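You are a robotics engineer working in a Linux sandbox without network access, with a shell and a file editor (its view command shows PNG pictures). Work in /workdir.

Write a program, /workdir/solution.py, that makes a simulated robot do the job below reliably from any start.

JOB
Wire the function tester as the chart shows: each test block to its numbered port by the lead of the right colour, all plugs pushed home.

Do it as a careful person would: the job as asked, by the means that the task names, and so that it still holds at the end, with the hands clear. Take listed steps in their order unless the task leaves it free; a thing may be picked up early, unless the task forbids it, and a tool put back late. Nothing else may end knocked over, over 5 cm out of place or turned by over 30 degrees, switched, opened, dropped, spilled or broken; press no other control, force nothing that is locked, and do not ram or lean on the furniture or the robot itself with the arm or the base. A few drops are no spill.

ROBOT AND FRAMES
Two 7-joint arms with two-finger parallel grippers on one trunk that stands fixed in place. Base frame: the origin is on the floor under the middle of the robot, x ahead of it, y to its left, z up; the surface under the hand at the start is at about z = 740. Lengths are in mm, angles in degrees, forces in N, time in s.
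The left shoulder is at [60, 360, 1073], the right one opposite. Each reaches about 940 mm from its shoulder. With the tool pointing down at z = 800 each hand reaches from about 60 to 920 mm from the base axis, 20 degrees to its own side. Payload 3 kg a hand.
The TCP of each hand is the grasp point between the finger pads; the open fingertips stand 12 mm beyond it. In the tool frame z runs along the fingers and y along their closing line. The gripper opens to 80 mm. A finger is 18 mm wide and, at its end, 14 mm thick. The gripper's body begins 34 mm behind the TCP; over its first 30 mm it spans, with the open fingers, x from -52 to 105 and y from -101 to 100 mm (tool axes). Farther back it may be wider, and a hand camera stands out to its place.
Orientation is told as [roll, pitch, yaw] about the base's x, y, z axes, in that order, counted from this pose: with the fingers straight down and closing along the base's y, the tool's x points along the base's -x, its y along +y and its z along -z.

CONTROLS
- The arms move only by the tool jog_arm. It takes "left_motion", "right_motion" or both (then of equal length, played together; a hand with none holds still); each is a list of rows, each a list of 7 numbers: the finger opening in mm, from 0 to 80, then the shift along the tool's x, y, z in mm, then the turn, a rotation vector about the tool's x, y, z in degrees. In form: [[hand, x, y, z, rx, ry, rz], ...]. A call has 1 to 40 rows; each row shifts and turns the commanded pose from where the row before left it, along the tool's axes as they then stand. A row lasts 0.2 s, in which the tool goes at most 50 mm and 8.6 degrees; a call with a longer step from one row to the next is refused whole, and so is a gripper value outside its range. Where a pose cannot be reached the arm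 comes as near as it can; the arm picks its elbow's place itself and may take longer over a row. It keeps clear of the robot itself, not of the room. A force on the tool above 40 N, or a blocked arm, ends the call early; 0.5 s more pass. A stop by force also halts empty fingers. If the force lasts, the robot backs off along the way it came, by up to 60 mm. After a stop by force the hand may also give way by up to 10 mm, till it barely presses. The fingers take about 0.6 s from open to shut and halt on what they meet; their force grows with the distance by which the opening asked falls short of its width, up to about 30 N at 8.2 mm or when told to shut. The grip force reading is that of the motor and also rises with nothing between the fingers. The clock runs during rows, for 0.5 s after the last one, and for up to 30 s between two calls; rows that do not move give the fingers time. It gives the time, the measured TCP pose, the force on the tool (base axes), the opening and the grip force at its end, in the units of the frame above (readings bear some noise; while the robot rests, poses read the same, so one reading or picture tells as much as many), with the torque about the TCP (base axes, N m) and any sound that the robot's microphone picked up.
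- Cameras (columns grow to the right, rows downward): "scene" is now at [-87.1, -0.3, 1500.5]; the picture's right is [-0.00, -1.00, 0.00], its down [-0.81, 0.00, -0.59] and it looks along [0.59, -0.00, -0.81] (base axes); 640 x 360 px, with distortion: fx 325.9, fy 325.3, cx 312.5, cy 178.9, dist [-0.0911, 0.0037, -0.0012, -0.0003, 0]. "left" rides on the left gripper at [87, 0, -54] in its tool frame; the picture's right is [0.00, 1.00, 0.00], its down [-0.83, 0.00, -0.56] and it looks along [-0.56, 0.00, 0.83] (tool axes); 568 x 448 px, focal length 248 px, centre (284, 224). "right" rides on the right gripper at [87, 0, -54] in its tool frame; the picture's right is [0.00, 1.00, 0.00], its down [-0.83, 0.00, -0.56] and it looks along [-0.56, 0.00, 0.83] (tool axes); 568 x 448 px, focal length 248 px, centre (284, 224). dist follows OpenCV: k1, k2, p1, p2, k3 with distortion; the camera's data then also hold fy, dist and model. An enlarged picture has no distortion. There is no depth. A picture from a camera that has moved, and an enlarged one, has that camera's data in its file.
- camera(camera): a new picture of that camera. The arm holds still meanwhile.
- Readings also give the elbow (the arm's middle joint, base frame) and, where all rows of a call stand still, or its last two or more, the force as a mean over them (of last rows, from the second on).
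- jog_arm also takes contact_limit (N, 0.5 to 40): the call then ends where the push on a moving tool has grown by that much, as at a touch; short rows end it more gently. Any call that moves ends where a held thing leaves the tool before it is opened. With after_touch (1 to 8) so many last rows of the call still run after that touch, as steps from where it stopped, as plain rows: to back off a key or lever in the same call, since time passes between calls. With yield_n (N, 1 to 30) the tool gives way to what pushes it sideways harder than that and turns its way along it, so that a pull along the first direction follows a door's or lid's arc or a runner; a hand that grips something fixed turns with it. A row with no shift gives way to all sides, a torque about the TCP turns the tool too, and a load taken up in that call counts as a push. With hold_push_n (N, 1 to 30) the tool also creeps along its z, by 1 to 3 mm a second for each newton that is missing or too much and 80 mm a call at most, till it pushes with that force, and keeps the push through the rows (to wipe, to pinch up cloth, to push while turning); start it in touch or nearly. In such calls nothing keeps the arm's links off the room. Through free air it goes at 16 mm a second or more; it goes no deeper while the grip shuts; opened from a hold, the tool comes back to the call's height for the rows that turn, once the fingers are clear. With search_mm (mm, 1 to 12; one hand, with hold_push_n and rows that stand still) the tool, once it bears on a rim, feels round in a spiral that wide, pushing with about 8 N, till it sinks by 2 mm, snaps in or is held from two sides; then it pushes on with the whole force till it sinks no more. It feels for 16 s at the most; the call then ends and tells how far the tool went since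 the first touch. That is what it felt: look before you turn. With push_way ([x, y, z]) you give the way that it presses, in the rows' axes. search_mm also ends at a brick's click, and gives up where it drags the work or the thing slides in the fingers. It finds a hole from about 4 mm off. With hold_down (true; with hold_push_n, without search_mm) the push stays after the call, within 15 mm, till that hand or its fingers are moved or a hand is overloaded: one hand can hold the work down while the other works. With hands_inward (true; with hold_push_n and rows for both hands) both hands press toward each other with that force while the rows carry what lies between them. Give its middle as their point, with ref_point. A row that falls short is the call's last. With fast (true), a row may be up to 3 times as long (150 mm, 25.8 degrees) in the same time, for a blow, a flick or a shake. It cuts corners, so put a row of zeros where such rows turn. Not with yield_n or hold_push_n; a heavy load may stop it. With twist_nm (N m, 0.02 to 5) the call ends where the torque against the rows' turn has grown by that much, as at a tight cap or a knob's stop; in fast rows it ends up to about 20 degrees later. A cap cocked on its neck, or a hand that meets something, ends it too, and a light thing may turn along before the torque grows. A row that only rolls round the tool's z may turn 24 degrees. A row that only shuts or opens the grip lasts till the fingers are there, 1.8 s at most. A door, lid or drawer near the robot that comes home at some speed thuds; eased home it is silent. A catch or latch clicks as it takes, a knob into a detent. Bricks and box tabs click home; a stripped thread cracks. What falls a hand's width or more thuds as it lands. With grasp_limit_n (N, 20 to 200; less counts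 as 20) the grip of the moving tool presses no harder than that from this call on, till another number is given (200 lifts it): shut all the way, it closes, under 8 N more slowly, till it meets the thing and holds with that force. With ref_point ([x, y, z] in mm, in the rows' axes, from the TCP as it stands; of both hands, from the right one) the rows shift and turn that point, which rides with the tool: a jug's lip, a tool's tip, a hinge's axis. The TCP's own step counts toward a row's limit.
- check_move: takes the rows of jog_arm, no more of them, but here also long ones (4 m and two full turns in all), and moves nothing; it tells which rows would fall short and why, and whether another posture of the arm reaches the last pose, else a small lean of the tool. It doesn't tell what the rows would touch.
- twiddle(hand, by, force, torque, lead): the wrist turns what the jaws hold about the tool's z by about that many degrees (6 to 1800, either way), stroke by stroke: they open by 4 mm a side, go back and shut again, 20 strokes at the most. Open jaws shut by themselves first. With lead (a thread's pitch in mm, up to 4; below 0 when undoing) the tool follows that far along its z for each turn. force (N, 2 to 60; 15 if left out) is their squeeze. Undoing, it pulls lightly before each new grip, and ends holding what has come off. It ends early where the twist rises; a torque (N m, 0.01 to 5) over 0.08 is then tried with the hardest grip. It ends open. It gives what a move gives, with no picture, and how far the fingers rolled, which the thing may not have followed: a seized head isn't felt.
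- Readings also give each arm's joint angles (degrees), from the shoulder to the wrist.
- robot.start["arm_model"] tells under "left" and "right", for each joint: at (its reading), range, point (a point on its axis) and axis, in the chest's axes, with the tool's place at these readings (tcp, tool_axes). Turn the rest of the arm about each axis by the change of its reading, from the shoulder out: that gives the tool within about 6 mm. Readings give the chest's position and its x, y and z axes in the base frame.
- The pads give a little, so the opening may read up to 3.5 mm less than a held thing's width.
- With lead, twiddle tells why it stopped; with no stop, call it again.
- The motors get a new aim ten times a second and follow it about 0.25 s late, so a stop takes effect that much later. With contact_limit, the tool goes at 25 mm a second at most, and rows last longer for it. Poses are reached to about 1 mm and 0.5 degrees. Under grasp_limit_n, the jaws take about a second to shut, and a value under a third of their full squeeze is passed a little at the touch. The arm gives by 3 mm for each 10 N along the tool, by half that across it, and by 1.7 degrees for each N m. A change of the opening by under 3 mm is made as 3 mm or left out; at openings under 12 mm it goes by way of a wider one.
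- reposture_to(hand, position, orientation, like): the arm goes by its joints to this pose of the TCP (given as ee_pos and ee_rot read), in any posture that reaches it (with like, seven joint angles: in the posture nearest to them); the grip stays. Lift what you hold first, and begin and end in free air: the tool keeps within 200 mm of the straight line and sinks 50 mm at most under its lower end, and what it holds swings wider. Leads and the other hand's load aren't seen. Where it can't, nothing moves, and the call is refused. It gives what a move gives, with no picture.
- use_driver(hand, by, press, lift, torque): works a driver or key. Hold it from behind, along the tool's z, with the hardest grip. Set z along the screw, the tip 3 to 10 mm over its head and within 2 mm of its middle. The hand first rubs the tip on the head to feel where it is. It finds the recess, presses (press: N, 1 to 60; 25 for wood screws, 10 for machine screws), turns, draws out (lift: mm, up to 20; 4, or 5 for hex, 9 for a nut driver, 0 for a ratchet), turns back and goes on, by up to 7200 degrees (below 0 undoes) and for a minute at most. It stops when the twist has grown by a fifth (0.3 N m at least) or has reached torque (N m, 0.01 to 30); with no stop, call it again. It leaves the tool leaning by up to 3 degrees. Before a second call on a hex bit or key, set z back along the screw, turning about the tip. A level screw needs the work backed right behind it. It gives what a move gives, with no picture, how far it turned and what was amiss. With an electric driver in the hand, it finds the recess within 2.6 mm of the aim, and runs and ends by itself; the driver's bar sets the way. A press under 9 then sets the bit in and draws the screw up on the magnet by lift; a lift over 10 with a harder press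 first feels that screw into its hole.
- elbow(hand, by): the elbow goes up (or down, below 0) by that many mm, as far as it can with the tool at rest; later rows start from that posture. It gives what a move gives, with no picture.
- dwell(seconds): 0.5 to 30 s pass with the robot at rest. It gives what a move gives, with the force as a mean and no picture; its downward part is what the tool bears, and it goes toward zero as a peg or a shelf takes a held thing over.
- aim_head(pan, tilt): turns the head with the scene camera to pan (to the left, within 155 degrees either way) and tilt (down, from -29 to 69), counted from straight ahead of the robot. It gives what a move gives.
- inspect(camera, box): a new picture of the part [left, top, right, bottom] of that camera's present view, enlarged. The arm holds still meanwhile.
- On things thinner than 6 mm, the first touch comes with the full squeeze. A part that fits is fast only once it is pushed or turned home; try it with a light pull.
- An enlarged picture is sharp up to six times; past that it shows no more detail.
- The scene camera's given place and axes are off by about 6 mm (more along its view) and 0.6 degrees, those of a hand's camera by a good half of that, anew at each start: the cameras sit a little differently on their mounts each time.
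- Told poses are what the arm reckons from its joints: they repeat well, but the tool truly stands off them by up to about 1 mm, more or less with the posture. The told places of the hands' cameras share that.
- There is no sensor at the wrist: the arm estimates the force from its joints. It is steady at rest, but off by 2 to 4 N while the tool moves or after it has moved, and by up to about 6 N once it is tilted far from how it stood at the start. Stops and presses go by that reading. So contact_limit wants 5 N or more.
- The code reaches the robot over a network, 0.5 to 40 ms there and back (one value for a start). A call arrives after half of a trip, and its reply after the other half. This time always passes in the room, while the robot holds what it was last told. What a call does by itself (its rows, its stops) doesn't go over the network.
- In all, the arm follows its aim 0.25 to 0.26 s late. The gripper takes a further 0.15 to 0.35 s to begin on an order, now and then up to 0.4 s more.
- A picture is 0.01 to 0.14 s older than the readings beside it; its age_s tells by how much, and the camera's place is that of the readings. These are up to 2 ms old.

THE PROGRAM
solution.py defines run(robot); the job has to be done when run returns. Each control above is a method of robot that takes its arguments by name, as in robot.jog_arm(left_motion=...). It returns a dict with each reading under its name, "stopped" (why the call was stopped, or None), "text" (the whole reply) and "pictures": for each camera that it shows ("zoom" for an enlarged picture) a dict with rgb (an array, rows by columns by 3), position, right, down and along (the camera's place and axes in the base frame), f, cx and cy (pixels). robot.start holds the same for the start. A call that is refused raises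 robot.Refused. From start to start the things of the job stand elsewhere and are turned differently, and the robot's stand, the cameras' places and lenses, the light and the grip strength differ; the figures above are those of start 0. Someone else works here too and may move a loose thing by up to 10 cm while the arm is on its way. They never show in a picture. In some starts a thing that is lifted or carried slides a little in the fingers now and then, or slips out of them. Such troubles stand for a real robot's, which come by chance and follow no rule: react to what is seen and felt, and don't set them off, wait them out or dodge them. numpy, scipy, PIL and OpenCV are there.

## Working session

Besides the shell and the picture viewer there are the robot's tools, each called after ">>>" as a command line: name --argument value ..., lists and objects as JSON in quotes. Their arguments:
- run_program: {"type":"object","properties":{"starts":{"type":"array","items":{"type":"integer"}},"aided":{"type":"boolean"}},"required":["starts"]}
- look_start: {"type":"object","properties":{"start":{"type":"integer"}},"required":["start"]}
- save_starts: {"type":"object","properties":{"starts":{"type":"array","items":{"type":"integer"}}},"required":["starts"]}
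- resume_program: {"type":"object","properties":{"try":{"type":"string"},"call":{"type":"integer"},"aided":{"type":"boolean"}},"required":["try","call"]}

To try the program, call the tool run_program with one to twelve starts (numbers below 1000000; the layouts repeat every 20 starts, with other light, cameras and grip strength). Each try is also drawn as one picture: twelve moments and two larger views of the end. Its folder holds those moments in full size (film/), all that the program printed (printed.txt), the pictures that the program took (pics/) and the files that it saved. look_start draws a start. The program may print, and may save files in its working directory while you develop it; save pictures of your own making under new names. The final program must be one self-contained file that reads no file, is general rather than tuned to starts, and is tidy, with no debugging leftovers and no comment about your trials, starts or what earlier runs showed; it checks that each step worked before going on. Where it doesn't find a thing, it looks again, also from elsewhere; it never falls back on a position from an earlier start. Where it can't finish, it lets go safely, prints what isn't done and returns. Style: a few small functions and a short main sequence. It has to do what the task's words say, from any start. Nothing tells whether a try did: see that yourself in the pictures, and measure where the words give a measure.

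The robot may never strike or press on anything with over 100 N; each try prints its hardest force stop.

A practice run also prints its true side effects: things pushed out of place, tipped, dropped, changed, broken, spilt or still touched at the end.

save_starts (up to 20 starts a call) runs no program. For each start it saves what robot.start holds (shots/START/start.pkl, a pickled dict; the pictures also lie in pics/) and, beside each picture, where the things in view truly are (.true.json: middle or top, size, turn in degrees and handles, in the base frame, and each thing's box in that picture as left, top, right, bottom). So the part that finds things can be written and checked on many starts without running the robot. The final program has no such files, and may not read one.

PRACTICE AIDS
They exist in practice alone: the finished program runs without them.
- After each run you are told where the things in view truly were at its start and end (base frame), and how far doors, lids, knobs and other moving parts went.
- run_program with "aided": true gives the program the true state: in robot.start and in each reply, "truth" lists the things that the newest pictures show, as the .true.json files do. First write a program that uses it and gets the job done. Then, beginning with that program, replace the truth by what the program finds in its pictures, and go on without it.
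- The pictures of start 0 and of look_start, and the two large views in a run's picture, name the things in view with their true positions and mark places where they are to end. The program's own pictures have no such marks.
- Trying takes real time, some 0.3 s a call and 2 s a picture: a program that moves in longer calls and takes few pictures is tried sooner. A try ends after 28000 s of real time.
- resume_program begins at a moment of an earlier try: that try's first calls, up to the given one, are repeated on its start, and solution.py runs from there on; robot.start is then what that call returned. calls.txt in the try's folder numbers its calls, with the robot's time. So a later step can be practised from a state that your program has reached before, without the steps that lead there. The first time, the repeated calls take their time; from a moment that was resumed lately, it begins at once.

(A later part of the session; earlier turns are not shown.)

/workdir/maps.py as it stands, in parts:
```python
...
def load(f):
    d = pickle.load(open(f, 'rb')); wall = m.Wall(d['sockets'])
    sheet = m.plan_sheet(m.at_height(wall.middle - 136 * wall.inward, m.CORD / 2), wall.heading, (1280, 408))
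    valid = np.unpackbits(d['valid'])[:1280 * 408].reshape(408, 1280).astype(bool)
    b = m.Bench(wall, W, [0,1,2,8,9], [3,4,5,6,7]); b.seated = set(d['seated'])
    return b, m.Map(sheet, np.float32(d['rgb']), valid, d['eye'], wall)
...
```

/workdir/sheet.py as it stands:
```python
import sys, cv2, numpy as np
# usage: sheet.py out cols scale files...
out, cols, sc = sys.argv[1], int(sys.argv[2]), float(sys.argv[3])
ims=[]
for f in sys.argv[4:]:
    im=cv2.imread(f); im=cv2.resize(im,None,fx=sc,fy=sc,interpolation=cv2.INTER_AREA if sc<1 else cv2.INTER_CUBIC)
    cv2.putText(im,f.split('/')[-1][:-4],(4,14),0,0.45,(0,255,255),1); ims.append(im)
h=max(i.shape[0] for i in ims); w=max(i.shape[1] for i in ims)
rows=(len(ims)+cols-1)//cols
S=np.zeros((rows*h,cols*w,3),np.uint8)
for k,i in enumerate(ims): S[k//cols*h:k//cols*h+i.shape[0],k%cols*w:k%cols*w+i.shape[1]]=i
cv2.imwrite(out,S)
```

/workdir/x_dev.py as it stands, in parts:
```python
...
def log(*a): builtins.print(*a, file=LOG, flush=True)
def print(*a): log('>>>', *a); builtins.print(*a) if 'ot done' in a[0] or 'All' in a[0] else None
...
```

```bash
cd /workdir; cat src/80_steps.py src/90_main.py; cat mk.sh mkd.sh; cat src/x_dev.py x_dev.py 2>/dev/null
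```

```text
# ---------------------------------------------------------------- the steps

def close_up(hand, wall, point):
    """The map round that point, from the hand's camera."""
    picture, sheet = hand.camera.look(), plan_sheet(point, hand.pose.heading, (120, 120))
    return Map(sheet, *picture.sample(sheet.points), picture.position, wall)


def look_down(step, wall):
    """Bring the hand over its pose; the map of what lies there now."""
    step.hand.opening = float(step.opening)
    step.hand.go(step.pose.at_height(150), step.pose.at_height(CARRY))
    return close_up(step.hand, wall, at_height(step.pose.point, CORD / 2))


def check_hold(hand, widths):
    if not widths[0] < hand.width < widths[1]:
        raise Failed(f'the {hand.side} hand does not hold what it should')


def take(hand, pose, openings, widths):
    """Come down round the thing with the first of the openings that passes it, and shut the fingers on it."""
    for hand.opening in openings:
        if hand.lower(pose):
            hand.grip(0)
            return check_hold(hand, widths)
    raise Failed(f'the {hand.side} hand came to rest on something')


def let_go(hand):
    """Open a little, and wide once the fingers are over the plugs, so that no cord stays between them."""
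    hand.grip(GRIP_OPENING)
    hand.move(hand.pose.shifted(25 * UP), step=15)
    hand.grip(80)
    hand.move(hand.pose.raised(150), step=20)


def put_down(hand, pose):
    """Set what the hand holds down in that pose or, where the arm cannot fold so far, a little farther out."""
    for out in (0, 20, 40):
        goal = pose.shifted(out * unit(heading_of(pose.point - hand.shoulder)) + UP)
        if hand.width > 1 and (out == 0 or hand.pose.point[2] > goal.point[2] + 25):
            for waypoint in (hand.pose.raised(CARRY), goal.at_height(CARRY), goal):
                hand.move(waypoint, contact_limit=GENTLE)


def take_aim(bench, hand, socket):
    """Look at the plug in the hand; the pose that holds it level, with its pin a little before its socket."""
    check_hold(hand, PLUG_WIDTHS)
    hand.camera.look()
    picture = hand.camera.zoom(hand.pose.point + np.array(list(product((-20, 42), (-15, 15), (-8, 25)))) @ hand.axes.T)
    root, level = fit_held(picture, hand.pose, 45 * (hand.width > THICK + 2))
    for more in (0, 2, -2, 3.5, -4):
        seat = Pose(bench.wall.sockets[socket], bench.wall.heading, level + more)
        seat = seat.shifted(-seat.axes @ root)
        if 0 < seat.lean < 60 and seat.point[2] > TABLE + 28 and bench.room(seat, THICK) > 0.5 and hand.reaches(seat):
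            return seat.shifted(-(PIN + 12) * bench.wall.inward)
    raise Failed(f'the {bench.colour(socket)} plug sits askew in the fingers')


def press(hand, wall, way):
    """Push toward the wall till the plug stands firm; tells whether it was heard to snap in."""
    ahead = [0.0, *map(float, 2 * hand.axes.T @ wall.inward), 0.0, 0.0, 0.0]
    return 'snap' in hand.jog([ahead] * (way // 2), contact_limit=PUSH)['text']


def rock_in(bench, hand, socket):
    """Tip a plug whose pin binds down and up about its socket, pushing each time; tells whether it snapped in."""
    for pose in [hand.pose.tipped(by, bench.wall.sockets[socket]) for by in (-6, 6)]:
        if bench.room(pose, THICK) > 0.5:
            hand.move(pose, contact_limit=PUSH)
            if 'snap' in hand.reply['text'] or press(hand, bench.wall, 12):
                return True
    return False


def push_home(bench, hand, socket):
    """Push the held plug into its socket; where the pin meets the rim, draw back, look again and aim a little beside.

    The socket draws the hand onto its axis, which puts the measured row of sockets right.
    """
    wall, outlook = bench.wall, hand.pose
    for aside, up in ((0, 0), (0, 0), (2.5, -1), (-2.5, 1)):
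        ready = take_aim(bench, hand, socket).shifted(aside * wall.right + up * UP)
        hand.ease(ready)
        hand.settle(ready)
        check_hold(hand, PLUG_WIDTHS)
        if press(hand, wall, 40) or rock_in(bench, hand, socket):
            wall.sockets += 0.5 * np.clip((hand.pose.point - wall.sockets[socket]) @ wall.right, -2, 2) * wall.right
            bench.seated.add(socket)
            return
        hand.move(hand.pose.shifted((wall.gap(hand.pose.point) - wall.gap(ready.point)) * wall.inward), step=10)
        hand.ease(outlook)
    raise Failed(f'the {bench.colour(socket)} plug did not snap in')


def carry_home(bench, step, origin):
    """Carry the held plug along the path and push it home; if that fails, lay it back or before its socket."""
    hand = step.hand
    try:
        hand.ease(*step.path[:-1])
        origin = bench.before(step.socket, 130, origin.point[2] - TABLE)
        push_home(bench, hand, step.socket)
    except Failed:
        put_down(hand, origin)
        raise


def plug_in(bench, step):
    """Take the plug where the hand's camera finds it, and bring it home."""
    hand, colour = step.hand, step.end.colour
    view = look_down(step, bench.wall)
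    plug = min(view.plugs(colour), key=lambda plug: apart(plug.point, step.end.plug.point), default=None)
    same = plug and apart(plug.point, step.end.plug.point) < 15 and abs(turn := wrap(plug.heading - step.pose.heading)) < 30
    grip = same and plug_grip(view, view.clearances(colour), colour, plug, step.pose.heading + turn)
    if not grip or bench.room(grip[1], GRIP_OPENING) < 0:
        raise Failed(f'the {colour} plug does not lie free where it was seen')
    opening, pose = grip
    take(hand, pose, sorted({opening, GRIP_OPENING}), PLUG_WIDTHS)
    carry_home(bench, step, pose)


def take_seated(hand, seat):
    hand.opening = float(GRIP_OPENING)
    hand.go(seat.at_height(150), seat.at_height(CARRY))
    hand.ease(seat)
    hand.grip(0)
    check_hold(hand, PLUG_WIDTHS)


def plug_anew(bench, step):
    """Draw the lead's seated plug out, and bring it home again by a way that frees the other."""
    take_seated(step.hand, step.pose)
    step.hand.go(step.pose.shifted(-25 * bench.wall.inward))
    bench.seated -= set(bench.wiring[step.end.colour])
    carry_home(bench, step, step.pose.shifted(-130 * bench.wall.inward).at_height(17))


def lay_out(bench, step):
    """Take the cord near its plug, and lay that end down where the plug can be taken."""
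    hand = step.hand
    middle = look_down(step, bench.wall).cord_near(step.end.colour, step.pose.point, step.pose.heading + 90, step.end.eye)
    pose = over_table(middle, step.pose.heading, step.pose.lean, PINCH_CLEARANCE)
    if bench.room(pose, step.opening) < 1:
        pose = step.pose
    take(hand, pose, [step.opening], CORD_WIDTHS)
    try:
        hand.ease(*step.path[:-1])
        check_hold(hand, CORD_WIDTHS)
    except Failed:
        put_down(hand, pose)
        raise
    hand.move(step.path[-1], contact_limit=GENTLE)


def rake(bench, step):
    """Draw the cord away from the wall with the shut fingers."""
    hand = step.hand
    hand.opening = 0.0
    hand.go(step.pose.at_height(150), step.pose.at_height(CARRY))
    hand.lower(step.pose)
    hand.ease(*step.path)
    hand.move(hand.pose.shifted(4 * bench.wall.inward).at_height(CARRY), step=15)


def press_again(bench, hand, socket, rocking):
    """Take a seated plug and push it once more, as a tug on its cord may have drawn it out a little."""
    try:
        take_seated(hand, bench.seat(socket))
        if not press(hand, bench.wall, 24) and rocking:
            rock_in(bench, hand, socket)
    except Failed as reason:
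        print(f'A plug was not pushed a second time: {reason}.')
    let_go(hand)


def plug_gap(bench, hand, socket):
    """How far the middle of a seated plug is from the wall, going by its rear half as seen from straight above."""
    wall, place = bench.wall, bench.wall.sockets[socket]
    hand.go(bench.before(socket, BODY + 70, 110))
    view = close_up(hand, wall, place - BODY * wall.inward)
    evidence = view.evidence(bench.colour(socket)) * np.float32(wall.gap(view.sheet.points) > BODY / 2)
    return max(np.arange(8, 24, 0.25), key=lambda gap: max(
        view.likeness(evidence, place - gap * wall.inward + aside * wall.right, wall.heading) for aside in (-2, -1, 0, 1, 2)))


# ---------------------------------------------------------------- the job

def read_bench(head, hands):
    """Read the chart and measure the fixture; if that fails, again with the head at other angles."""
    for pan, tilt in HEAD_VIEWS:
        head.robot.aim_head(pan=pan, tilt=tilt)
        head.look()
        try:
            wall = find_wall(head)
            wiring, blocks, ports = read_wiring(head, wall)
            return Bench(calibrate(head, hands, wall, blocks, ports), wiring, blocks, ports)
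        except Failed as reason:
            print(f'Looking again: {reason}.')
    raise Failed('the chart or the sockets cannot be made out, so no lead is plugged in')


def find_step(bench, head, hands):
    """The next step, or None if all plugs are in; if none is found, again with the head at other angles."""
    for pan, tilt in HEAD_VIEWS:
        head.robot.aim_head(pan=pan, tilt=tilt)
        table = survey(head, hands, bench.wall)
        bench.seated -= table.empty(bench.wall.sockets)
        if not bench.loose():
            return None
        if step := next_step(bench, table, hands):
            return step
    raise Failed(f'no hand can get at what is still loose ({bench.loose()})')


def wire(bench, head, hands):
    """Step after step, till all plugs are seen to be in."""
    for _ in range(MOST_STEPS):
        step = find_step(bench, head, hands)
        if step is None:
            return
        bench.tried.append(step)
        try:
            step.action(bench, step)
        except Failed as reason:
            print(f'Trying otherwise: {reason}.')
        let_go(step.hand)
        step.hand.park()
    raise Failed(f'after many tries some leads are still loose ({bench.loose()})')


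def press_all(bench, hands, doubtful):
    """Push every plug once more, rocking the doubtful ones; the sockets whose plugs still stand out of the row."""
    found = set()
    for hand in hands:
        gaps = {}
        for socket, place in enumerate(bench.wall.sockets):
            if hand is min(hands, key=lambda hand: hand.strain(place)):
                press_again(bench, hand, socket, socket in doubtful)
                gaps[socket] = plug_gap(bench, hand, socket)
        found |= {socket for socket, gap in gaps.items() if gap > np.median([*gaps.values()]) + 2}
        hand.park()
    return found


def run(robot):
    head, hands = Camera(robot, 'scene'), [Hand(robot, side) for side in SIDES]
    for hand in hands:
        hand.park()
    try:
        bench, doubtful = read_bench(head, hands), set()
        for _ in range(4):
            wire(bench, head, hands)
            doubtful = press_all(bench, hands, doubtful)
            if not doubtful and not find_step(bench, head, hands):
                print('All leads are plugged in as the chart shows.')
                return
        print('Not done: some plugs do not stay home.')
    except Failed as reason:
        print(f'Not done: {reason}.')
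#!/bin/bash
# mk.sh [main file]: build solution.py from the parts
cd /workdir; cat src/[1-8]*.py ${1:-src/90_main.py} > solution.py; python3 -c "import ast;ast.parse(open('solution.py').read())"
#!/bin/bash
cd /workdir; cat src/*.py x_dev.py $1 > solution.py; python3 -c "import ast;ast.parse(open('solution.py').read())"

# ======== development hooks
import pickle, time, builtins
np.set_printoptions(precision=1, suppress=True, linewidth=220)
LOG = open('log.txt', 'w')
def log(*a): builtins.print(*a, file=LOG, flush=True)
def print(*a): log('>>>', *a); builtins.print(*a) if 'ot done' in a[0] or 'All' in a[0] else None
def save(name, rgb): cv2.imwrite(name + '.jpg', np.uint8(np.clip(rgb, 0, 255))[:, :, ::-1], [1, 92])
S = dict(n=0, calls=0)
_jog = Hand.jog
def held(hand, r):
    ps = [t for t in r.get('truth', []) if t['name'].endswith(' plug') and np.linalg.norm(np.array(t['centre']) - hand.pose.point) < 30]
    if not ps or hand.opening > 0: return ''
    t = min(ps, key=lambda t: np.linalg.norm(np.array(t['centre']) - hand.pose.point)); d = np.array(t['centre']) - hand.pose.point
    return f"HELD {t['name'][0]} {d @ unit(hand.pose.heading):.1f} {d @ unit(hand.pose.heading + 90):.1f} {d[2]:.1f} t{t['tilt']}"
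def jog(self, rows, **o):
    r = _jog(self, rows, **o)
    extra = [l for l in r['text'].split('\n') if any(k in l for k in ('heard', 'first touch', 'search', 'felt'))]
    log(f"   {r['clock']:.0f}s", self.side[0], len(rows), {k: v for k, v in o.items() if k != 'push_way'} or '', self.pose.point - [0, 0, TABLE], round(self.pose.heading), round(self.pose.lean), 'w', self.width, 'F', self.force, self.joints.astype(int), (r['stopped'] or '').replace('the force on the tool ', '')[:60], *extra, held(self, r))
    return r
Hand.jog = jog
_reaches = Hand.reaches
def reaches(self, *poses):
    rows = [row for row, _ in self.route(poses, 150.0, 30.0)]
    ok = _reaches(self, *poses)
    if not ok: log('  unreach', self.side, *[f'{p.point.round()}{p.heading:.0f}' for p in poses[1:]], self.robot.check_move(**{f'{self.side}_motion': rows})['text'][:260])
    return ok
Hand.reaches = reaches
_init = Map.__init__
def init(self, sheet, rgb, valid, eye, wall):
    _init(self, sheet, rgb, valid, eye, wall)
    if rgb.shape[1] < 200:
        pal = np.array([[255,40,40],[255,230,0],[0,200,0],[40,90,255],[255,255,255],[70,70,70]])
        save(f"h{S['n']:02d}", cv2.resize(np.hstack([rgb, np.float32(pal[self.labels])]), None, fx=2, fy=2))
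Map.__init__ = init
_next = next_step
def next_step(bench, table, hands):
    S['n'] += 1; t = time.time(); im = np.uint8(table.rgb).copy()
    pickle.dump(dict(rgb=im.copy(), valid=np.packbits(table.valid), eye=table.eye, sockets=bench.wall.sockets, seated=set(bench.seated), origin=table.sheet.origin), open(f"m{S['n']:02d}.pkl", 'wb'))
    for c in COLOURS:
        if table.own(c).sum() < 900: log('  MISSING', c, table.own(c).sum())
    step = _next(bench, table, hands)
    if not step: save(f"m{S['n']:02d}", im); log('NOSTEP', S['n']); return
    S['c'] = step.end.colour
    P = lambda p: tuple(int(v) for v in table.sheet.pixel(p))
    for pose, c in ((step.pose, (255, 0, 255)), (step.path[-1], (0, 255, 255)), *[(p.shifted(-OVERHANG * bench.wall.inward), (255, 140, 0)) for p in step.path[1:-2]]):
        w = (step.opening / 2 + 14) * pose.axes[:, 1]
        cv2.line(im, P(pose.point - w), P(pose.point + w), c, 2); cv2.line(im, P(pose.point), P(pose.point + 15 * unit(pose.heading)), c, 1)
    cv2.putText(im, f"{S['n']} {step.action.__name__} {step.end.colour}", (90, 370), 0, 0.9, (255, 255, 0), 2)
    save(f"m{S['n']:02d}", im)
    log(f"STEP {S['n']}", step.action.__name__, step.end.colour, step.socket if step.socket is not None else '-', step.hand.side, 'cost', round(step.cost), 'open', step.opening, step.pose.point - [0, 0, TABLE], round(step.pose.heading), step.pose.lean, '->', step.path[-1].point - [0, 0, TABLE], round(step.path[-1].heading), 'L', bench.lengths[step.end.colour], 'gap', round(bench.wall.gap(step.pose.point)), f'{time.time() - t:.1f}s')
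    return step
_survey = survey
def survey(head, hands, wall):
    t = _survey(head, hands, wall); save('end', t.rgb)
    tr = head.robot.camera(camera='scene').get('truth', []) if 'truth' in head.robot.start else []
    g = {int(apart(wall.sockets, p['centre']).argmin()): round(float(wall.gap(np.array(p['centre']))), 1) for p in tr if p['name'].endswith(' plug') and abs(p['centre'][2] - 780) < 3 and wall.gap(np.array(p['centre'])) < 25}
    log('  empty', sorted(t.empty(wall.sockets)), 'GAPS', dict(sorted(g.items()))); return t
_fit = fit_held
def fit_held(picture, pose, roll):
    root, level = _fit(picture, pose, roll); w = pose.axes @ root; pitch = pose.lean - level; c, s, _ = unit(pitch)
    S['f'] = S.get('f', 0) + 1; im = picture.rgb.copy(); cv2.circle(im, tuple(int(v) for v in picture.project(pose.point + w)), 4, (255, 0, 255), -1)
    save(f"f{S['n']:02d}_{S['f']:02d}", im)
    log(f"  FIT {S['c'][0]} {w @ unit(pose.heading) - 13.5 * c:.1f} {w[2] - 13.5 * s:.1f} t{90 + pitch:.1f} roll {roll}"); return root, level
_pa = press_again
def press_again(bench, hand, socket, rocking):
    log('PRESS', socket); _pa(bench, hand, socket, rocking)
_pg = plug_gap
def plug_gap(bench, hand, socket):
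    S['n'] += 1; g = _pg(bench, hand, socket); w = bench.wall
    ps = [t for t in hand.reply.get('truth', []) if t['name'].endswith(' plug') and np.linalg.norm(np.array(t['centre']) - w.sockets[socket]) < 30]
    log('GAP', socket, bench.colour(socket), hand.side, g, *[(round(float(w.gap(np.array(p['centre']))), 1), p['tilt']) for p in ps]); return g
```

```bash
cd /workdir; for x in "703 78 90" "703 315 335" "708 18 31" "709 398 414" "713 18 29" "718 130 144"; do set -- $x; echo "== $1"; sed -n "$2,$3p" runs/025_start$1/log.txt | cut -c1-230; done
```

```text
== 703
   178s l 3  [ 294.  -341.    15.7] -86 15 w 14.4 F [-0.8  0.6  1.4] [  57   55   15   88  -18   23 -185]  HELD r 3.0 -0.2 -7.7 t91
   186s l 5 {'contact_limit': 7} [ 294.6 -342.4  199.9] -85 15 w 14.4 F [-0.2  1.3  0.1] [  54   36   20   92  -12   38 -187]  HELD r 3.6 0.1 -7.9 t91
   206s l 12 {'contact_limit': 7} [399.9 -74.1 580.7] 0 35 w 14.4 F [-2.  -2.2 -0.6] [  44  -12   14  103  -28   71 -115]  HELD r 6.1 0.1 -5.7 t110
   207s l 1 {'contact_limit': 7} [395.9 -58.3 580.2] 0 35 w 14.4 F [-0.1 -1.3 -0.4] [  47  -15   10  107  -28   70 -115]  HELD r 6.1 0.3 -6.2 t111
   234s l 17 {'contact_limit': 7} [429.6 385.7 111.5] 0 16 w 14.4 F [-0.9 -1.   0.4] [  36    0  -46  169  -22   -5 -167]  HELD r 3.4 0.3 -7.5 t91
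   235s l 1 {'contact_limit': 7} [429.4 385.8 111.5] 0 16 w 14.4 F [-0.8 -0.9  0.2] [  36    0  -46  169  -22   -5 -167]  HELD r 3.6 0.2 -7.5 t91
   235s l 1 {'contact_limit': 7} [429.1 386.7 111.9] 0 16 w 14.4 F [-0.4 -0.7  0.3] [  36    0  -47  169  -21   -5 -168]  HELD r 3.9 0.3 -7.9 t91
   264s l 18 {'contact_limit': 7} [ 297.  -301.9  101.8] -82 16 w 14.4 F [0.7 0.4 0. ] [  62   38    7  103   -2   22 -191]  HELD r 3.2 0.5 -7.8 t92
   266s l 1 {'contact_limit': 7} [ 288.9 -340.1  100.2] -86 16 w 14.4 F [0.  0.1 1.6] [  63   44    8   94   -2   26 -194]  HELD r 3.9 -0.2 -7.2 t92
   270s l 3 {'contact_limit': 7} [ 294.6 -340.7   16. ] -86 15 w 14.4 F [-0.8  0.5  0.3] [  65   54    6   88   -3   23 -194]  HELD r 3.3 0.2 -8.0 t90
>>> Trying otherwise: the left hand is held back.
   272s l 3  [ 294.7 -339.8   16.4] -86 15 w 28.1 F [-1.  -0.5  0.3] [  65   54    6   88   -3   22 -194]  
   272s l 2  [ 295.2 -340.5   41.7] -86 15 w 28.1 F [-1.1  1.4 -1.2] [  64   51    7   89   -3   25 -194]  
== 703
   993s l 3  [504.2 404.6  47.9] 0 15 w 14.4 F [-0.5  0.   0.3] [ -13   21   12  152   27   -9 -209]  HELD r 3.8 0.4 -7.9 t90
   995s l 12 {'contact_limit': 23} [504.3 404.8  48. ] 0 15 w 14.4 F [-3.7 -0.2  2.3] [ -13   21   12  152   26   -8 -209] stopped in row 5 (left hand): changed by as much as was aske HELD r 3.7 0.2 -8.0 t90
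   996s l 3  [505.  404.7  47.9] 0 15 w 28.1 F [ 0.2 -0.6  0.9] [ -14   21   13  152   26   -9 -209]  
   997s l 2  [504.7 404.2  73. ] 0 15 w 28.1 F [ 0.1  0.1 -2.1] [ -12   15    9  154   18   -5 -201]  
   999s l 3  [504.6 404.6  73. ] 0 15 w 79.4 F [-0.4  0.2 -1.2] [ -12   15    9  154   18   -5 -201]  
   1000s l 4  [504.6 404.7 149.4] 0 15 w 79.4 F [ 0.  -0.4 -1.1] [ -12    0    7  157    8    7 -193]  
   1004s l 3  [424.4 404.4 110.9] 0 15 w 79.4 F [-0.4  0.5 -1.1] [-114    2  100  169  -20   -4 -173]  
GAP 0 red left 12.75 (13.5, 90)
PRESS 1
   1006s l 6  [504.8 311.1  89.9] 0 15 w 27.7 F [ 0.   0.2 -1. ] [-144  -14  160  152   45    0 -208]  
   1007s l 2 {'contact_limit': 7} [504.6 309.4  80.3] 0 15 w 27.7 F [-0.9  0.3 -1.1] [-147  -16  164  151   48   -1 -209]  
   1008s l 1 {'contact_limit': 7} [505.9 309.4  77.4] 0 14 w 27.7 F [-0.7 -0.4  0. ] [-146  -16  163  150   47    0 -209]  
>>> A plug was not pushed a second time: the left hand is held back.
   1009s l 3  [505.9 309.4  77.5] 0 14 w 27.7 F [-0.6 -0.6  0. ] [-146  -16  163  150   47    0 -209]  
   1010s l 2  [505.5 309.3 101.9] 0 14 w 27.7 F [ 1.1  0.3 -0.3] [-134  -12  150  153   38    3 -201]  
   1012s l 3  [505.6 308.8 102.2] 0 14 w 80.2 F [ 0.7  0.3 -0.4] [-134  -12  149  153   38    3 -201]  
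   1013s l 3  [504.9 309.1 149.3] 0 14 w 80.2 F [ 0.2  0.2 -1.9] [-100   -1  106  156   -3    9 -170]  
   1014s l 3  [424.8 309.9 110.4] 0 15 w 80.2 F [ 0.6 -0.7 -1.8] [-108   -1  105  166  -51   -2 -131]  
GAP 1 blue left 13.0 (13.5, 89)
PRESS 2
   1016s l 6  [505.2 214.1  90.4] 0 15 w 28.1 F [ 0.1 -0.4 -0.2] [-130  -16  154  150   21    1 -175]  
== 708
   45s r 6  [ 378.6 -540.   319.1] -181 0 w 80.0 F [-0.4  0.   0.7] [-37 -31   7 151   4  60 -32]  
  empty [0, 1, 2, 3, 4, 5, 6, 7, 8, 9] GAPS {}
STEP 1 rake yellow - left cost 255 open 0 [538.9  55.2  15.8] 180 -28 -> [486.7  55.1  15.8] 180 L 375 gap 33 1.4s
   55s l 16  [537.3  54.5  91. ] 180 -28 w 0.0 F [ 0.  -0.6 -0.2] [ 16  25  12 127 -83  18 106]  
   57s l 1 {'contact_limit': 7} [540.   56.8  63.7] 180 -28 w 0.0 F [ 0.  -0.9 -0.6] [ 19  29   9 125 -88  17 111]  
   59s l 1 {'contact_limit': 7} [538.9  54.4  29.7] 180 -28 w 0.0 F [-0.1  1.  -0.2] [ 20  34   8 121 -96  16 119]  
   59s l 1 {'contact_limit': 7} [538.8  55.6  28. ] 180 -28 w 0.0 F [ 0.8  0.4 -1.9] [ 20  34   8 122 -95  17 118]  
   60s l 1 {'contact_limit': 7} [538.7  54.8  29.4] 180 -28 w 0.0 F [ 0.5  0.4 -0.6] [ 17  34  11 122 -96  18 118]  
   62s l 10 {'contact_limit': 7} [539.3  54.5  21.7] 180 -28 w 0.0 F [-0.4 -0.4 -0.9] [   7   37   22  121 -101   23  118] stopped in row 8 (left hand): changed by as much as was aske 
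   65s l 2 {'contact_limit': 7} [499.   55.4  17.8] 180 -28 w 0.0 F [ 0.1  0.5 -1.3] [ -16   46   48  128 -111   42  118] stopped in row 2 (left hand): changed by as much as was aske 
   66s l 1 {'contact_limit': 7} [494.3  55.3  16.3] 180 -28 w 0.0 F [ 1.1  0.4 -0.5] [ -18   48   50  129 -112   44  118] stopped in row 1 (left hand): changed by as much as was aske 
>>> Trying otherwise: the left hand is held back.
   68s l 3  [494.3  55.6  16.3] 180 -28 w 28.1 F [ 1.5  1.1 -0.4] [ -18   48   50  129 -112   43  118]  
   69s l 2  [494.1  55.8  40.9] 180 -28 w 28.1 F [0.7 0.2 0.5] [ -20   44   52  131 -108   43  116]  
== 709
   1135s l 2  [504.4 360.3  72.5] 0 15 w 28.1 F [-2.3  1.   3.1] [ -37   19   24  146  -75    4 -120]  
   1137s l 3  [504.7 360.2  72.9] 0 15 w 79.9 F [-2.2  0.9  2.8] [ -37   19   24  146  -75    4 -120]  
   1139s l 4  [504.5 360.9 149.8] 0 15 w 79.9 F [-1.9  3.3  1.1] [ -94    2   92  157  -10    7 -172]  
   1140s l 3  [424.4 359.3 110.1] 0 15 w 79.9 F [-0.1  1.8  2.7] [-118    0  107  168  -42   -3 -148]  
GAP 1 blue left 13.5 (13.4, 90)
PRESS 2
   1142s l 6  [505.3 265.2  89.9] 0 15 w 27.7 F [-1.8  0.6  2.4] [-136  -15  157  152   35    0 -193]  
   1143s l 2 {'contact_limit': 7} [504.8 263.4  65.4] 0 15 w 27.7 F [-1.6  1.6  1.6] [-139  -20  163  148   54   -1 -208]  
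   1144s l 1 {'contact_limit': 7} [505.  264.5  62.4] 0 14 w 27.7 F [-2.1  2.3  1.4] [-138  -21  162  147   54    0 -208]  
>>> A plug was not pushed a second time: the left hand is held back.
   1145s l 3  [504.9 264.3  62.4] 0 14 w 27.7 F [-2.3  2.1  1.1] [-138  -21  162  147   54    0 -208]  
   1146s l 2  [504.8 263.9  87.3] 0 14 w 27.7 F [1.  1.9 2.9] [-128  -16  151  150   47    3 -202]  
   1148s l 3  [504.7 264.   86.8] 0 14 w 79.9 F [0.6 2.2 3.1] [-128  -17  151  150   47    2 -202]  
   1149s l 4  [504.3 264.1 150.1] 0 14 w 79.9 F [-1.8  2.5  2.2] [ -86   -6  102  154   14   10 -176]  
   1151s l 3  [424.7 264.3 110.1] 0 15 w 79.9 F [-0.4  0.8  1.5] [ -77   -5   98  168   12   -3 -170]  
GAP 2 yellow left 13.5 (13.4, 90)
PRESS 3
== 713
   48s r 6  [ 380.4 -539.4  321.3] -180 0 w 80.0 F [ 0.1 -0.5 -0.3] [-38 -31   9 150   5  61 -33]  
  empty [0, 1, 2, 3, 4, 5, 6, 7, 8, 9] GAPS {}
STEP 1 rake yellow - left cost 225 open 0 [547.3 201.6  15.8] 180 -28 -> [488.3 201.6  15.8] 180 L 375 gap 26 2.5s
   58s l 13  [547.  201.   90.5] 180 -28 w 0.0 F [0.5 1.5 0.7] [  -9   21   20  134 -106   11  111]  
   60s l 1 {'contact_limit': 7} [547.1 201.6  64.4] 180 -28 w 0.0 F [2.  0.3 0.2] [  -9   26   20  132 -113   13  117]  
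   62s l 1 {'contact_limit': 7} [547.3 201.6  28.9] 180 -28 w 0.0 F [0.  0.4 0.8] [ -17   33   29  130 -118   19  118]  
   64s l 9 {'contact_limit': 7} [547.1 202.2  15.7] 180 -28 w 0.0 F [ 0.4 -0.1  0.3] [ -32   42   43  131 -120   29  112]  
   66s l 2 {'contact_limit': 7} [513.5 201.8  16.9] 180 -27 w 0.0 F [1.7 2.  2.1] [ -39   44   49  137 -123   34  112] stopped in row 2 (left hand): changed by as much as was aske 
   67s l 1 {'contact_limit': 7} [512.8 202.2  17.3] 180 -27 w 0.0 F [1.4 1.8 3.9] [ -39   43   49  137 -122   34  112] stopped in row 1 (left hand): changed by as much as was aske 
>>> Trying otherwise: the left hand is held back.
   69s l 3  [513.3 202.   17. ] 180 -27 w 28.1 F [4.2 1.3 6.5] [ -39   44   49  137 -123   34  112]  
   70s l 2  [511.6 201.4  40. ] 180 -28 w 28.1 F [ 2.4  1.1 -1.6] [ -44   42   55  139 -121   36  110]  
== 718
   397s l 16  [384.1 139.1  89.6] 75 15 w 20.0 F [-0.2  1.7 -1.6] [ 28   7   7 152 -30  29 -41]  
   398s l 1 {'contact_limit': 7} [387.  140.2  65. ] 72 15 w 20.0 F [-0.5  0.8 -1.7] [ 29  11   5 151 -37  26 -38]  
   400s l 1 {'contact_limit': 7} [385.  140.7  32.5] 72 15 w 20.0 F [-0.3  2.1 -0.8] [ 30  18   2 149 -43  22 -32]  
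   401s l 1 {'contact_limit': 7} [386.7 138.7  34. ] 72 15 w 20.0 F [ 0.3  1.2 -1.9] [ 30  17   2 149 -42  22 -33]  
   402s l 1 {'contact_limit': 7} [385.4 139.8  32.3] 72 15 w 20.0 F [-0.1  1.2 -2. ] [ 30  18   2 149 -43  23 -32]  
   404s l 9 {'contact_limit': 7} [386.3 138.4  20.2] 72 15 w 20.0 F [-0.9  2.1 -0.7] [ 31  20   1 147 -44  21 -31]  
   405s l 3  [386.4 138.3  20.4] 72 15 w 14.1 F [-1.2  1.6  0.3] [ 31  20   2 147 -44  21 -31]  HELD b 7.8 0.9 -12.4 t93
   412s l 5 {'contact_limit': 7} [386.7 141.5 150.2] 74 15 w 14.1 F [ 2.3  0.1 -2.9] [ 27  -3   9 153 -22  38 -50] stopped in row 4 (left hand): changed by as much as was aske HELD b 7.8 -0.2 -12.2 t93
   413s l 2 {'contact_limit': 7} [387.1 141.4 168.5] 75 15 w 14.1 F [ 6.2  0.6 -6. ] [ 28  -6   9 152 -20  41 -51] stopped in row 2 (left hand): changed by as much as was aske HELD b 7.8 0.1 -12.5 t93
   414s l 1 {'contact_limit': 7} [386.5 141.5 168.5] 75 15 w 14.1 F [ 6.5  1.  -6. ] [ 28  -6   9 152 -19  41 -51]  HELD b 7.6 0.5 -12.5 t93
   418s l 2 {'contact_limit': 7} [384.3 139.   91.5] 72 15 w 14.1 F [-0.7  2.1 -1.5] [ 27   6   8 152 -31  29 -43]  HELD b 7.2 0.5 -12.5 t93
   421s l 2 {'contact_limit': 7} [385.6 139.3  20.3] 72 15 w 14.1 F [-0.1  1.  -1.1] [ 30  20   2 148 -45  21 -31]  HELD b 8.1 0.1 -12.3 t93
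>>> Trying otherwise: the left hand is held back.
   422s l 3  [385.7 139.2  20.3] 72 15 w 28.1 F [-0.1  0.6 -0.6] [ 30  20   2 147 -45  22 -31]  
   424s l 2  [385.6 139.   45.3] 72 15 w 28.1 F [ 0.2  1.2 -1.7] [ 28  15   4 150 -41  23 -34]  
```

View /workdir/runs/025_start701/end.jpg

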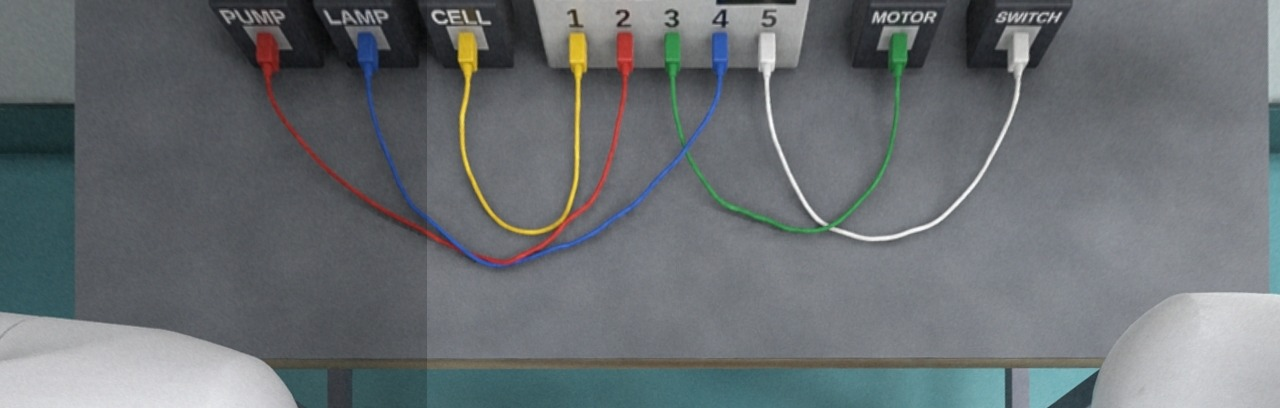

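```bash
cd /workdir; cat > t_seam.py <<'E'
import glob, pickle, numpy as np
out=[]
for f in sorted(glob.glob('runs/02[135]_*/m*.pkl')):
    rgb=pickle.load(open(f,'rb'))['rgb'].astype(float)
    for c in (427,854):
        a,b=rgb[90:330,c-4:c].mean((1,2)),rgb[90:330,c:c+4].mean((1,2))
        out.append((float(np.median(b/a)),f,c))
r=np.array([o[0] for o in out]); print(len(r), np.percentile(r,[0,0.5,2,10,50,90,98,99.5,100]).round(3))
for o in sorted(out,key=lambda o:-abs(np.log(o[0])))[:12]: print(o)
E
python3 t_seam.py; grep -l "" /dev/null; for d in runs/02[35]_*; do echo $d $(grep -m1 -A3 "^PRESS 0" $d/log.txt | tail -1 | cut -c1-70) $(grep -c "169" $d/log.txt); done
```

```text
1238 [0.985 0.99  0.992 0.996 1.003 1.01  1.163 1.271 1.281]
(1.280897124229361, 'runs/025_start701/m07.pkl', 427)
(1.2760948529216813, 'runs/025_start701/m08.pkl', 427)
(1.27540819040733, 'runs/025_start701/m04.pkl', 427)
(1.2749774209944844, 'runs/025_start701/m11.pkl', 427)
(1.273738497841252, 'runs/025_start701/m10.pkl', 427)
(1.272490726020138, 'runs/025_start701/m09.pkl', 427)
(1.2713610106011555, 'runs/025_start701/m06.pkl', 427)
(1.2673917777724006, 'runs/025_start701/m13.pkl', 427)
(1.2666143748219452, 'runs/025_start701/m12.pkl', 427)
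(1.266466894977169, 'runs/025_start701/m15.pkl', 427)
(1.260775259393573, 'runs/025_start701/m05.pkl', 427)
(1.2220235342889487, 'runs/025_start718/m02.pkl', 427)
runs/023_start600 865s l 2 {'contact_limit': 7} [503.2 404.9 48.9] 0 15 w 27.6 F [ 0 0
runs/023_start602 883s l 2 {'contact_limit': 7} [506.5 355.1 47.5] 0 15 w 28.1 F [ 1 1
runs/023_start603 1336s l 2 {'contact_limit': 7} [504.4 404.9 48.3] 0 15 w 27.7 F [ 3
runs/023_start604 826s l 2 {'contact_limit': 7} [553.8 356.1 48.1] 0 15 w 28.4 F [ 0 4
runs/023_start605 1080s l 2 {'contact_limit': 7} [655.6 404.5 48.5] 0 15 w 28.3 F [- 1
runs/023_start607 811s l 2 {'contact_limit': 7} [605.8 305.1 47.7] 0 15 w 27.6 F [0. 2
runs/023_start609 1031s l 2 {'contact_limit': 7} [506.9 456.7 48.1] 0 15 w 28.1 F [- 3
runs/023_start611 1127s l 2 {'contact_limit': 7} [503.8 503.6 48. ] 0 15 w 27.8 F [ 3
runs/023_start612 761s l 2 {'contact_limit': 7} [554.1 405. 48.1] 0 15 w 28.5 F [ 0 0
runs/023_start615 884s l 2 {'contact_limit': 7} [504.9 456.7 47.4] 0 15 w 27.7 F [0. 1
runs/023_start616 876s l 2 {'contact_limit': 7} [554.5 355.6 48.5] 0 15 w 28.1 F [1. 3
runs/023_start619 911s l 2 {'contact_limit': 7} [555.7 405.9 48.1] 0 15 w 28.1 F [1. 0
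runs/025_start701 904s l 2 {'contact_limit': 7} [504.1 404.5 48.2] 0 15 w 28.0 F [1. 2
runs/025_start703 992s l 2 {'contact_limit': 7} [504.3 404.4 47.9] 0 15 w 27.7 F [ 0 8
runs/025_start705 918s l 2 {'contact_limit': 7} [654.8 405.6 49.1] 0 15 w 28.0 F [ 1 2
runs/025_start706 720s l 2 {'contact_limit': 7} [606.8 405.5 47.7] 0 15 w 27.8 F [0. 1
runs/025_start708 803s l 2 {'contact_limit': 7} [554.2 304.4 48.3] 0 15 w 28.4 F [-0 3
runs/025_start709 1114s l 2 {'contact_limit': 7} [504. 455.1 47.4] 0 15 w 28.4 F [- 6
runs/025_start710 757s l 2 {'contact_limit': 7} [556.3 406. 47.7] 0 15 w 27.8 F [-0 2
runs/025_start711 885s l 2 {'contact_limit': 7} [507.1 505. 48. ] 0 15 w 28.1 F [ 1 2
runs/025_start713 784s l 2 {'contact_limit': 7} [556.7 405.1 48. ] 0 15 w 28.3 F [2. 0
runs/025_start714 832s l 2 {'contact_limit': 7} [604.2 455.5 48.5] 0 15 w 27.9 F [-3 4
runs/025_start717 761s l 2 {'contact_limit': 7} [653.5 405.7 47.2] 0 15 w 27.7 F [0. 5
runs/025_start718 905s l 2 {'contact_limit': 7} [555.7 354.2 48.7] 0 15 w 28.1 F [ 0 3
```

```bash
cd /workdir; cat sm.py; cat ed.py; python3 sm.py $(cd runs; ls -d 025_*) | cut -c1-260
```

```text
import sys,re
# one line per run: steps with their troubles
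for d in sys.argv[1:]:
    out=[]
    for s in open(f'/workdir/runs/{d}/log.txt').read().split('\nSTEP ')[1:]:
        s=s.split('\nPRESS')[0]
        h=s.split('\n')[0].split(); t=f"{h[0]}:{'A' if h[1]=='plug_anew' else h[1][0].upper()}{h[2][0]}{h[3]}{h[4][0]}"
        n=s.count("{'contact_limit': 23}")
        if h[1]=='plug_in' and re.search(r'19\.9\]',s.split('\n')[0]): t+='s'
        if n>1: t+=f'x{n}'
        if 'pop' in s: t+='*POP'
        if 'MISSING' in s: t+='*MISSING'
        if 'left the tool' in s: t+='*LEFT'
        if 'thud' in s: t+='*THUD'
        if 'passed its limit' in s: t+='*40N'
        m=re.search(r'>>> Trying otherwise: (.*)',s)
        if m:
            w=m.group(1); t+='!'+('stop' if 'did not get' in w else 'hold' if 'not hold' in w else 'held' if 'held back' in w else 'askew' if 'askew' in w else 'snap' if 'snap' in w else 'gone' if 'no longer' in w else 'rest' if 'came to rest' in w else 'free' if 'lie free' in w else w)
        out.append(t)
    print(d,' '.join(out)); print()
def edit(name, *pairs):
    p=f'/workdir/src/{name}.py' if name[0].isdigit() else f'/workdir/{name}'; s=open(p).read()
    for a,b in pairs:
        assert s.count(a)==1,(name,a,s.count(a))
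        s=s.replace(a,b)
    open(p,'w').write(s)
def swap(name, start, stop, new):
    p=f'/workdir/src/{name}.py'; s=open(p).read(); a=s.index(start); b=s.index(stop,a+1) if stop else len(s)
    open(p,'w').write(s[:a]+new+s[b:])
025_start701 1:Ry-r 2:Ly-r 3:Rr-l 4:Lr-l 5:Pw7rs 6:Pw9l 7:Pr4l 8:Pr0l 9:Ly-l 10:Py2ls 11:Py3ls 12:Pg8rs 13:Pg5l 14:Pb1l 15:Pb6r

025_start703 1:Rr-r 2:Ly-l 3:Lr-l 4:Pr0l!held 5:Py2l 6:Py3lsx4 7:Pr4ls 8:Pr0l 9:Pg8rs 10:Pg5ls 11:Pw9rs 12:Pw7r 13:Pb1l 14:Pb6r

025_start705 1:Ry-l 2:Ly-l 3:Py2l 4:Py3rs 5:Lr-r 6:Pr4ls 7:Pr0l 8:Pw7l 9:Aw7rx3*POP 10:Pw9r 11:Pg8rs 12:Pg5l 13:Pb1l 14:Pb6r

025_start706 1:Ly-l 2:Py2ls 3:Py3ls 4:Pr4rs 5:Pr0ls 6:Pw9r 7:Pw7rs 8:Pg8r 9:Pg5l 10:Pb1l 11:Pb6r

025_start708 1:Ry-l!held 2:Ly-l 3:Pr0l 4:Pr4rs 5:Pw7r 6:Pw9r 7:Py3ls 8:Py2l 9:Pg8l 10:Pg5r 11:Pb1l 12:Pb6r

025_start709 1:Ry-l 2:Ry-r 3:Ly-r 4:Rr-r 5:Lr-r 6:Pb1l 7:Pb6ls!free 8:Lb-l 9:Pb6rs 10:Pw9rsx3 11:Pw7ls 12:Pg5l 13:Pg8l 14:Ry-l 15:Pr4ls 16:Pr0ls 17:Py2l 18:Py3rs!free 19:Py3rs!free 20:Ay2l*POP 21:Py3l

025_start710 1:Ly-l 2:Pw9rs 3:Pw7rx3 4:Py2ls 5:Py3ls 6:Pr0l 7:Pr4ls 8:Pg8rs 9:Pg5l 10:Pb1l 11:Pb6r

025_start711 1:Ry-l 2:Ry-l 3:Pw7l 4:Ly-l 5:Pw9l 6:Py2ls 7:Lr-l 8:Py3rs 9:Pr0l 10:Pr4rs 11:Pg5rs!free 12:Pg5r 13:Pg8rs 14:Pb6ls 15:Pb1l

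025_start713 1:Ry-l!held 2:Ly-l 3:Py3l 4:Py2lx5 5:Pr0l 6:Pr4r 7:Pw9r 8:Pw7l 9:Pg8ls 10:Pg5l 11:Pb1l 12:Pb6r

025_start714 1:Ry-r 2:Ly-r 3:Py2l 4:Py3l 5:Pw7r 6:Pw9r 7:Pr4l 8:Pr0l 9:Pb6l 10:Pb1l 11:Pg5ls!free 12:Pg8r 13:Pg5l

025_start717 1:Ly-l 2:Py2l 3:Py3ls 4:Pr4l 5:Pr0l 6:Pw7r 7:Pw9r 8:Pg5r 9:Pg8r 10:Pb1ls 11:Pb6r

025_start718 1:Ry-r 2:Ly-r 3:Py3l 4:Py2r 5:Pr4l 6:Pr0l 7:Pb6ls!held 8:Pb6l 9:Pb1l 10:Pw7rs 11:Lw-r 12:Pw9r 13:Pg5r 14:Pg8r
```

```bash
cd /workdir; ls runs/025_start701/pics | head -40; ls runs/025_start701/pics | wc -l; ls runs/025_start701 | head -80 | tr '\n' ' '
```

```text
000_left.json
000_left.png
000_right.json
000_right.png
000_scene.json
000_scene.png
005_scene.json
005_scene.png
006_zoom.json
006_zoom.png
007_zoom.json
007_zoom.png
008_zoom.json
008_zoom.png
009_zoom.json
009_zoom.png
010_zoom.json
010_zoom.png
011_zoom.json
011_zoom.png
012_zoom.json
012_zoom.png
013_zoom.json
013_zoom.png
015_left.json
015_left.png
017_left.json
017_left.png
020_left.json
020_left.png
022_left.json
022_left.png
024_left.json
024_left.png
027_left.json
027_left.png
032_right.json
032_right.png
034_right.json
034_right.png
304
calls.txt end.jpg f05_01.jpg f06_02.jpg f07_03.jpg f08_04.jpg f10_05.jpg f11_06.jpg f12_07.jpg f13_08.jpg f14_09.jpg f15_10.jpg film film.png h02.jpg h04.jpg h05.jpg h06.jpg h07.jpg h08.jpg h09.jpg h10.jpg h11.jpg h12.jpg h13.jpg h14.jpg h15.jpg h16.jpg h17.jpg h18.jpg h19.jpg h20.jpg h21.jpg h22.jpg h23.jpg h24.jpg h25.jpg log.txt m01.jpg m01.pkl m02.jpg m02.pkl m03.jpg m03.pkl m04.jpg m04.pkl m05.jpg m05.pkl m06.jpg m06.pkl m07.jpg m07.pkl m08.jpg m08.pkl m09.jpg m09.pkl m10.jpg m10.pkl m11.jpg m11.pkl m12.jpg m12.pkl m13.jpg m13.pkl m14.jpg m14.pkl m15.jpg m15.pkl pics printed.txt solution.py 
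```

```bash
cd /workdir; P=runs/025_start701/pics; python3 sheet.py tmp/a.png 3 0.75 $P/005_scene.png $P/00[6-9]_zoom.png $P/01[0-3]_zoom.png; python3 - <<'E'
import cv2,glob,numpy as np
for f in sorted(glob.glob('/workdir/runs/025_start701/pics/*_zoom.png'))[:14]:
    im=cv2.imread(f); print(f[-12:],im.shape,im.mean().round(1),(im.max(-1)>=254).mean().round(3))
E
```

```text
006_zoom.png (358, 640, 3) 126.8 0.003
007_zoom.png (358, 640, 3) 141.8 0.002
008_zoom.png (358, 640, 3) 135.3 0.001
009_zoom.png (358, 640, 3) 155.2 0.001
010_zoom.png (358, 640, 3) 179.3 0.001
011_zoom.png (358, 640, 3) 102.3 0.0
012_zoom.png (358, 640, 3) 132.3 0.0
013_zoom.png (358, 640, 3) 107.9 0.001
050_zoom.png (358, 640, 3) 127.5 0.0
051_zoom.png (358, 640, 3) 105.9 0.0
052_zoom.png (358, 640, 3) 131.1 0.0
072_zoom.png (358, 640, 3) 127.9 0.0
073_zoom.png (358, 640, 3) 106.3 0.0
074_zoom.png (358, 640, 3) 131.6 0.0
```

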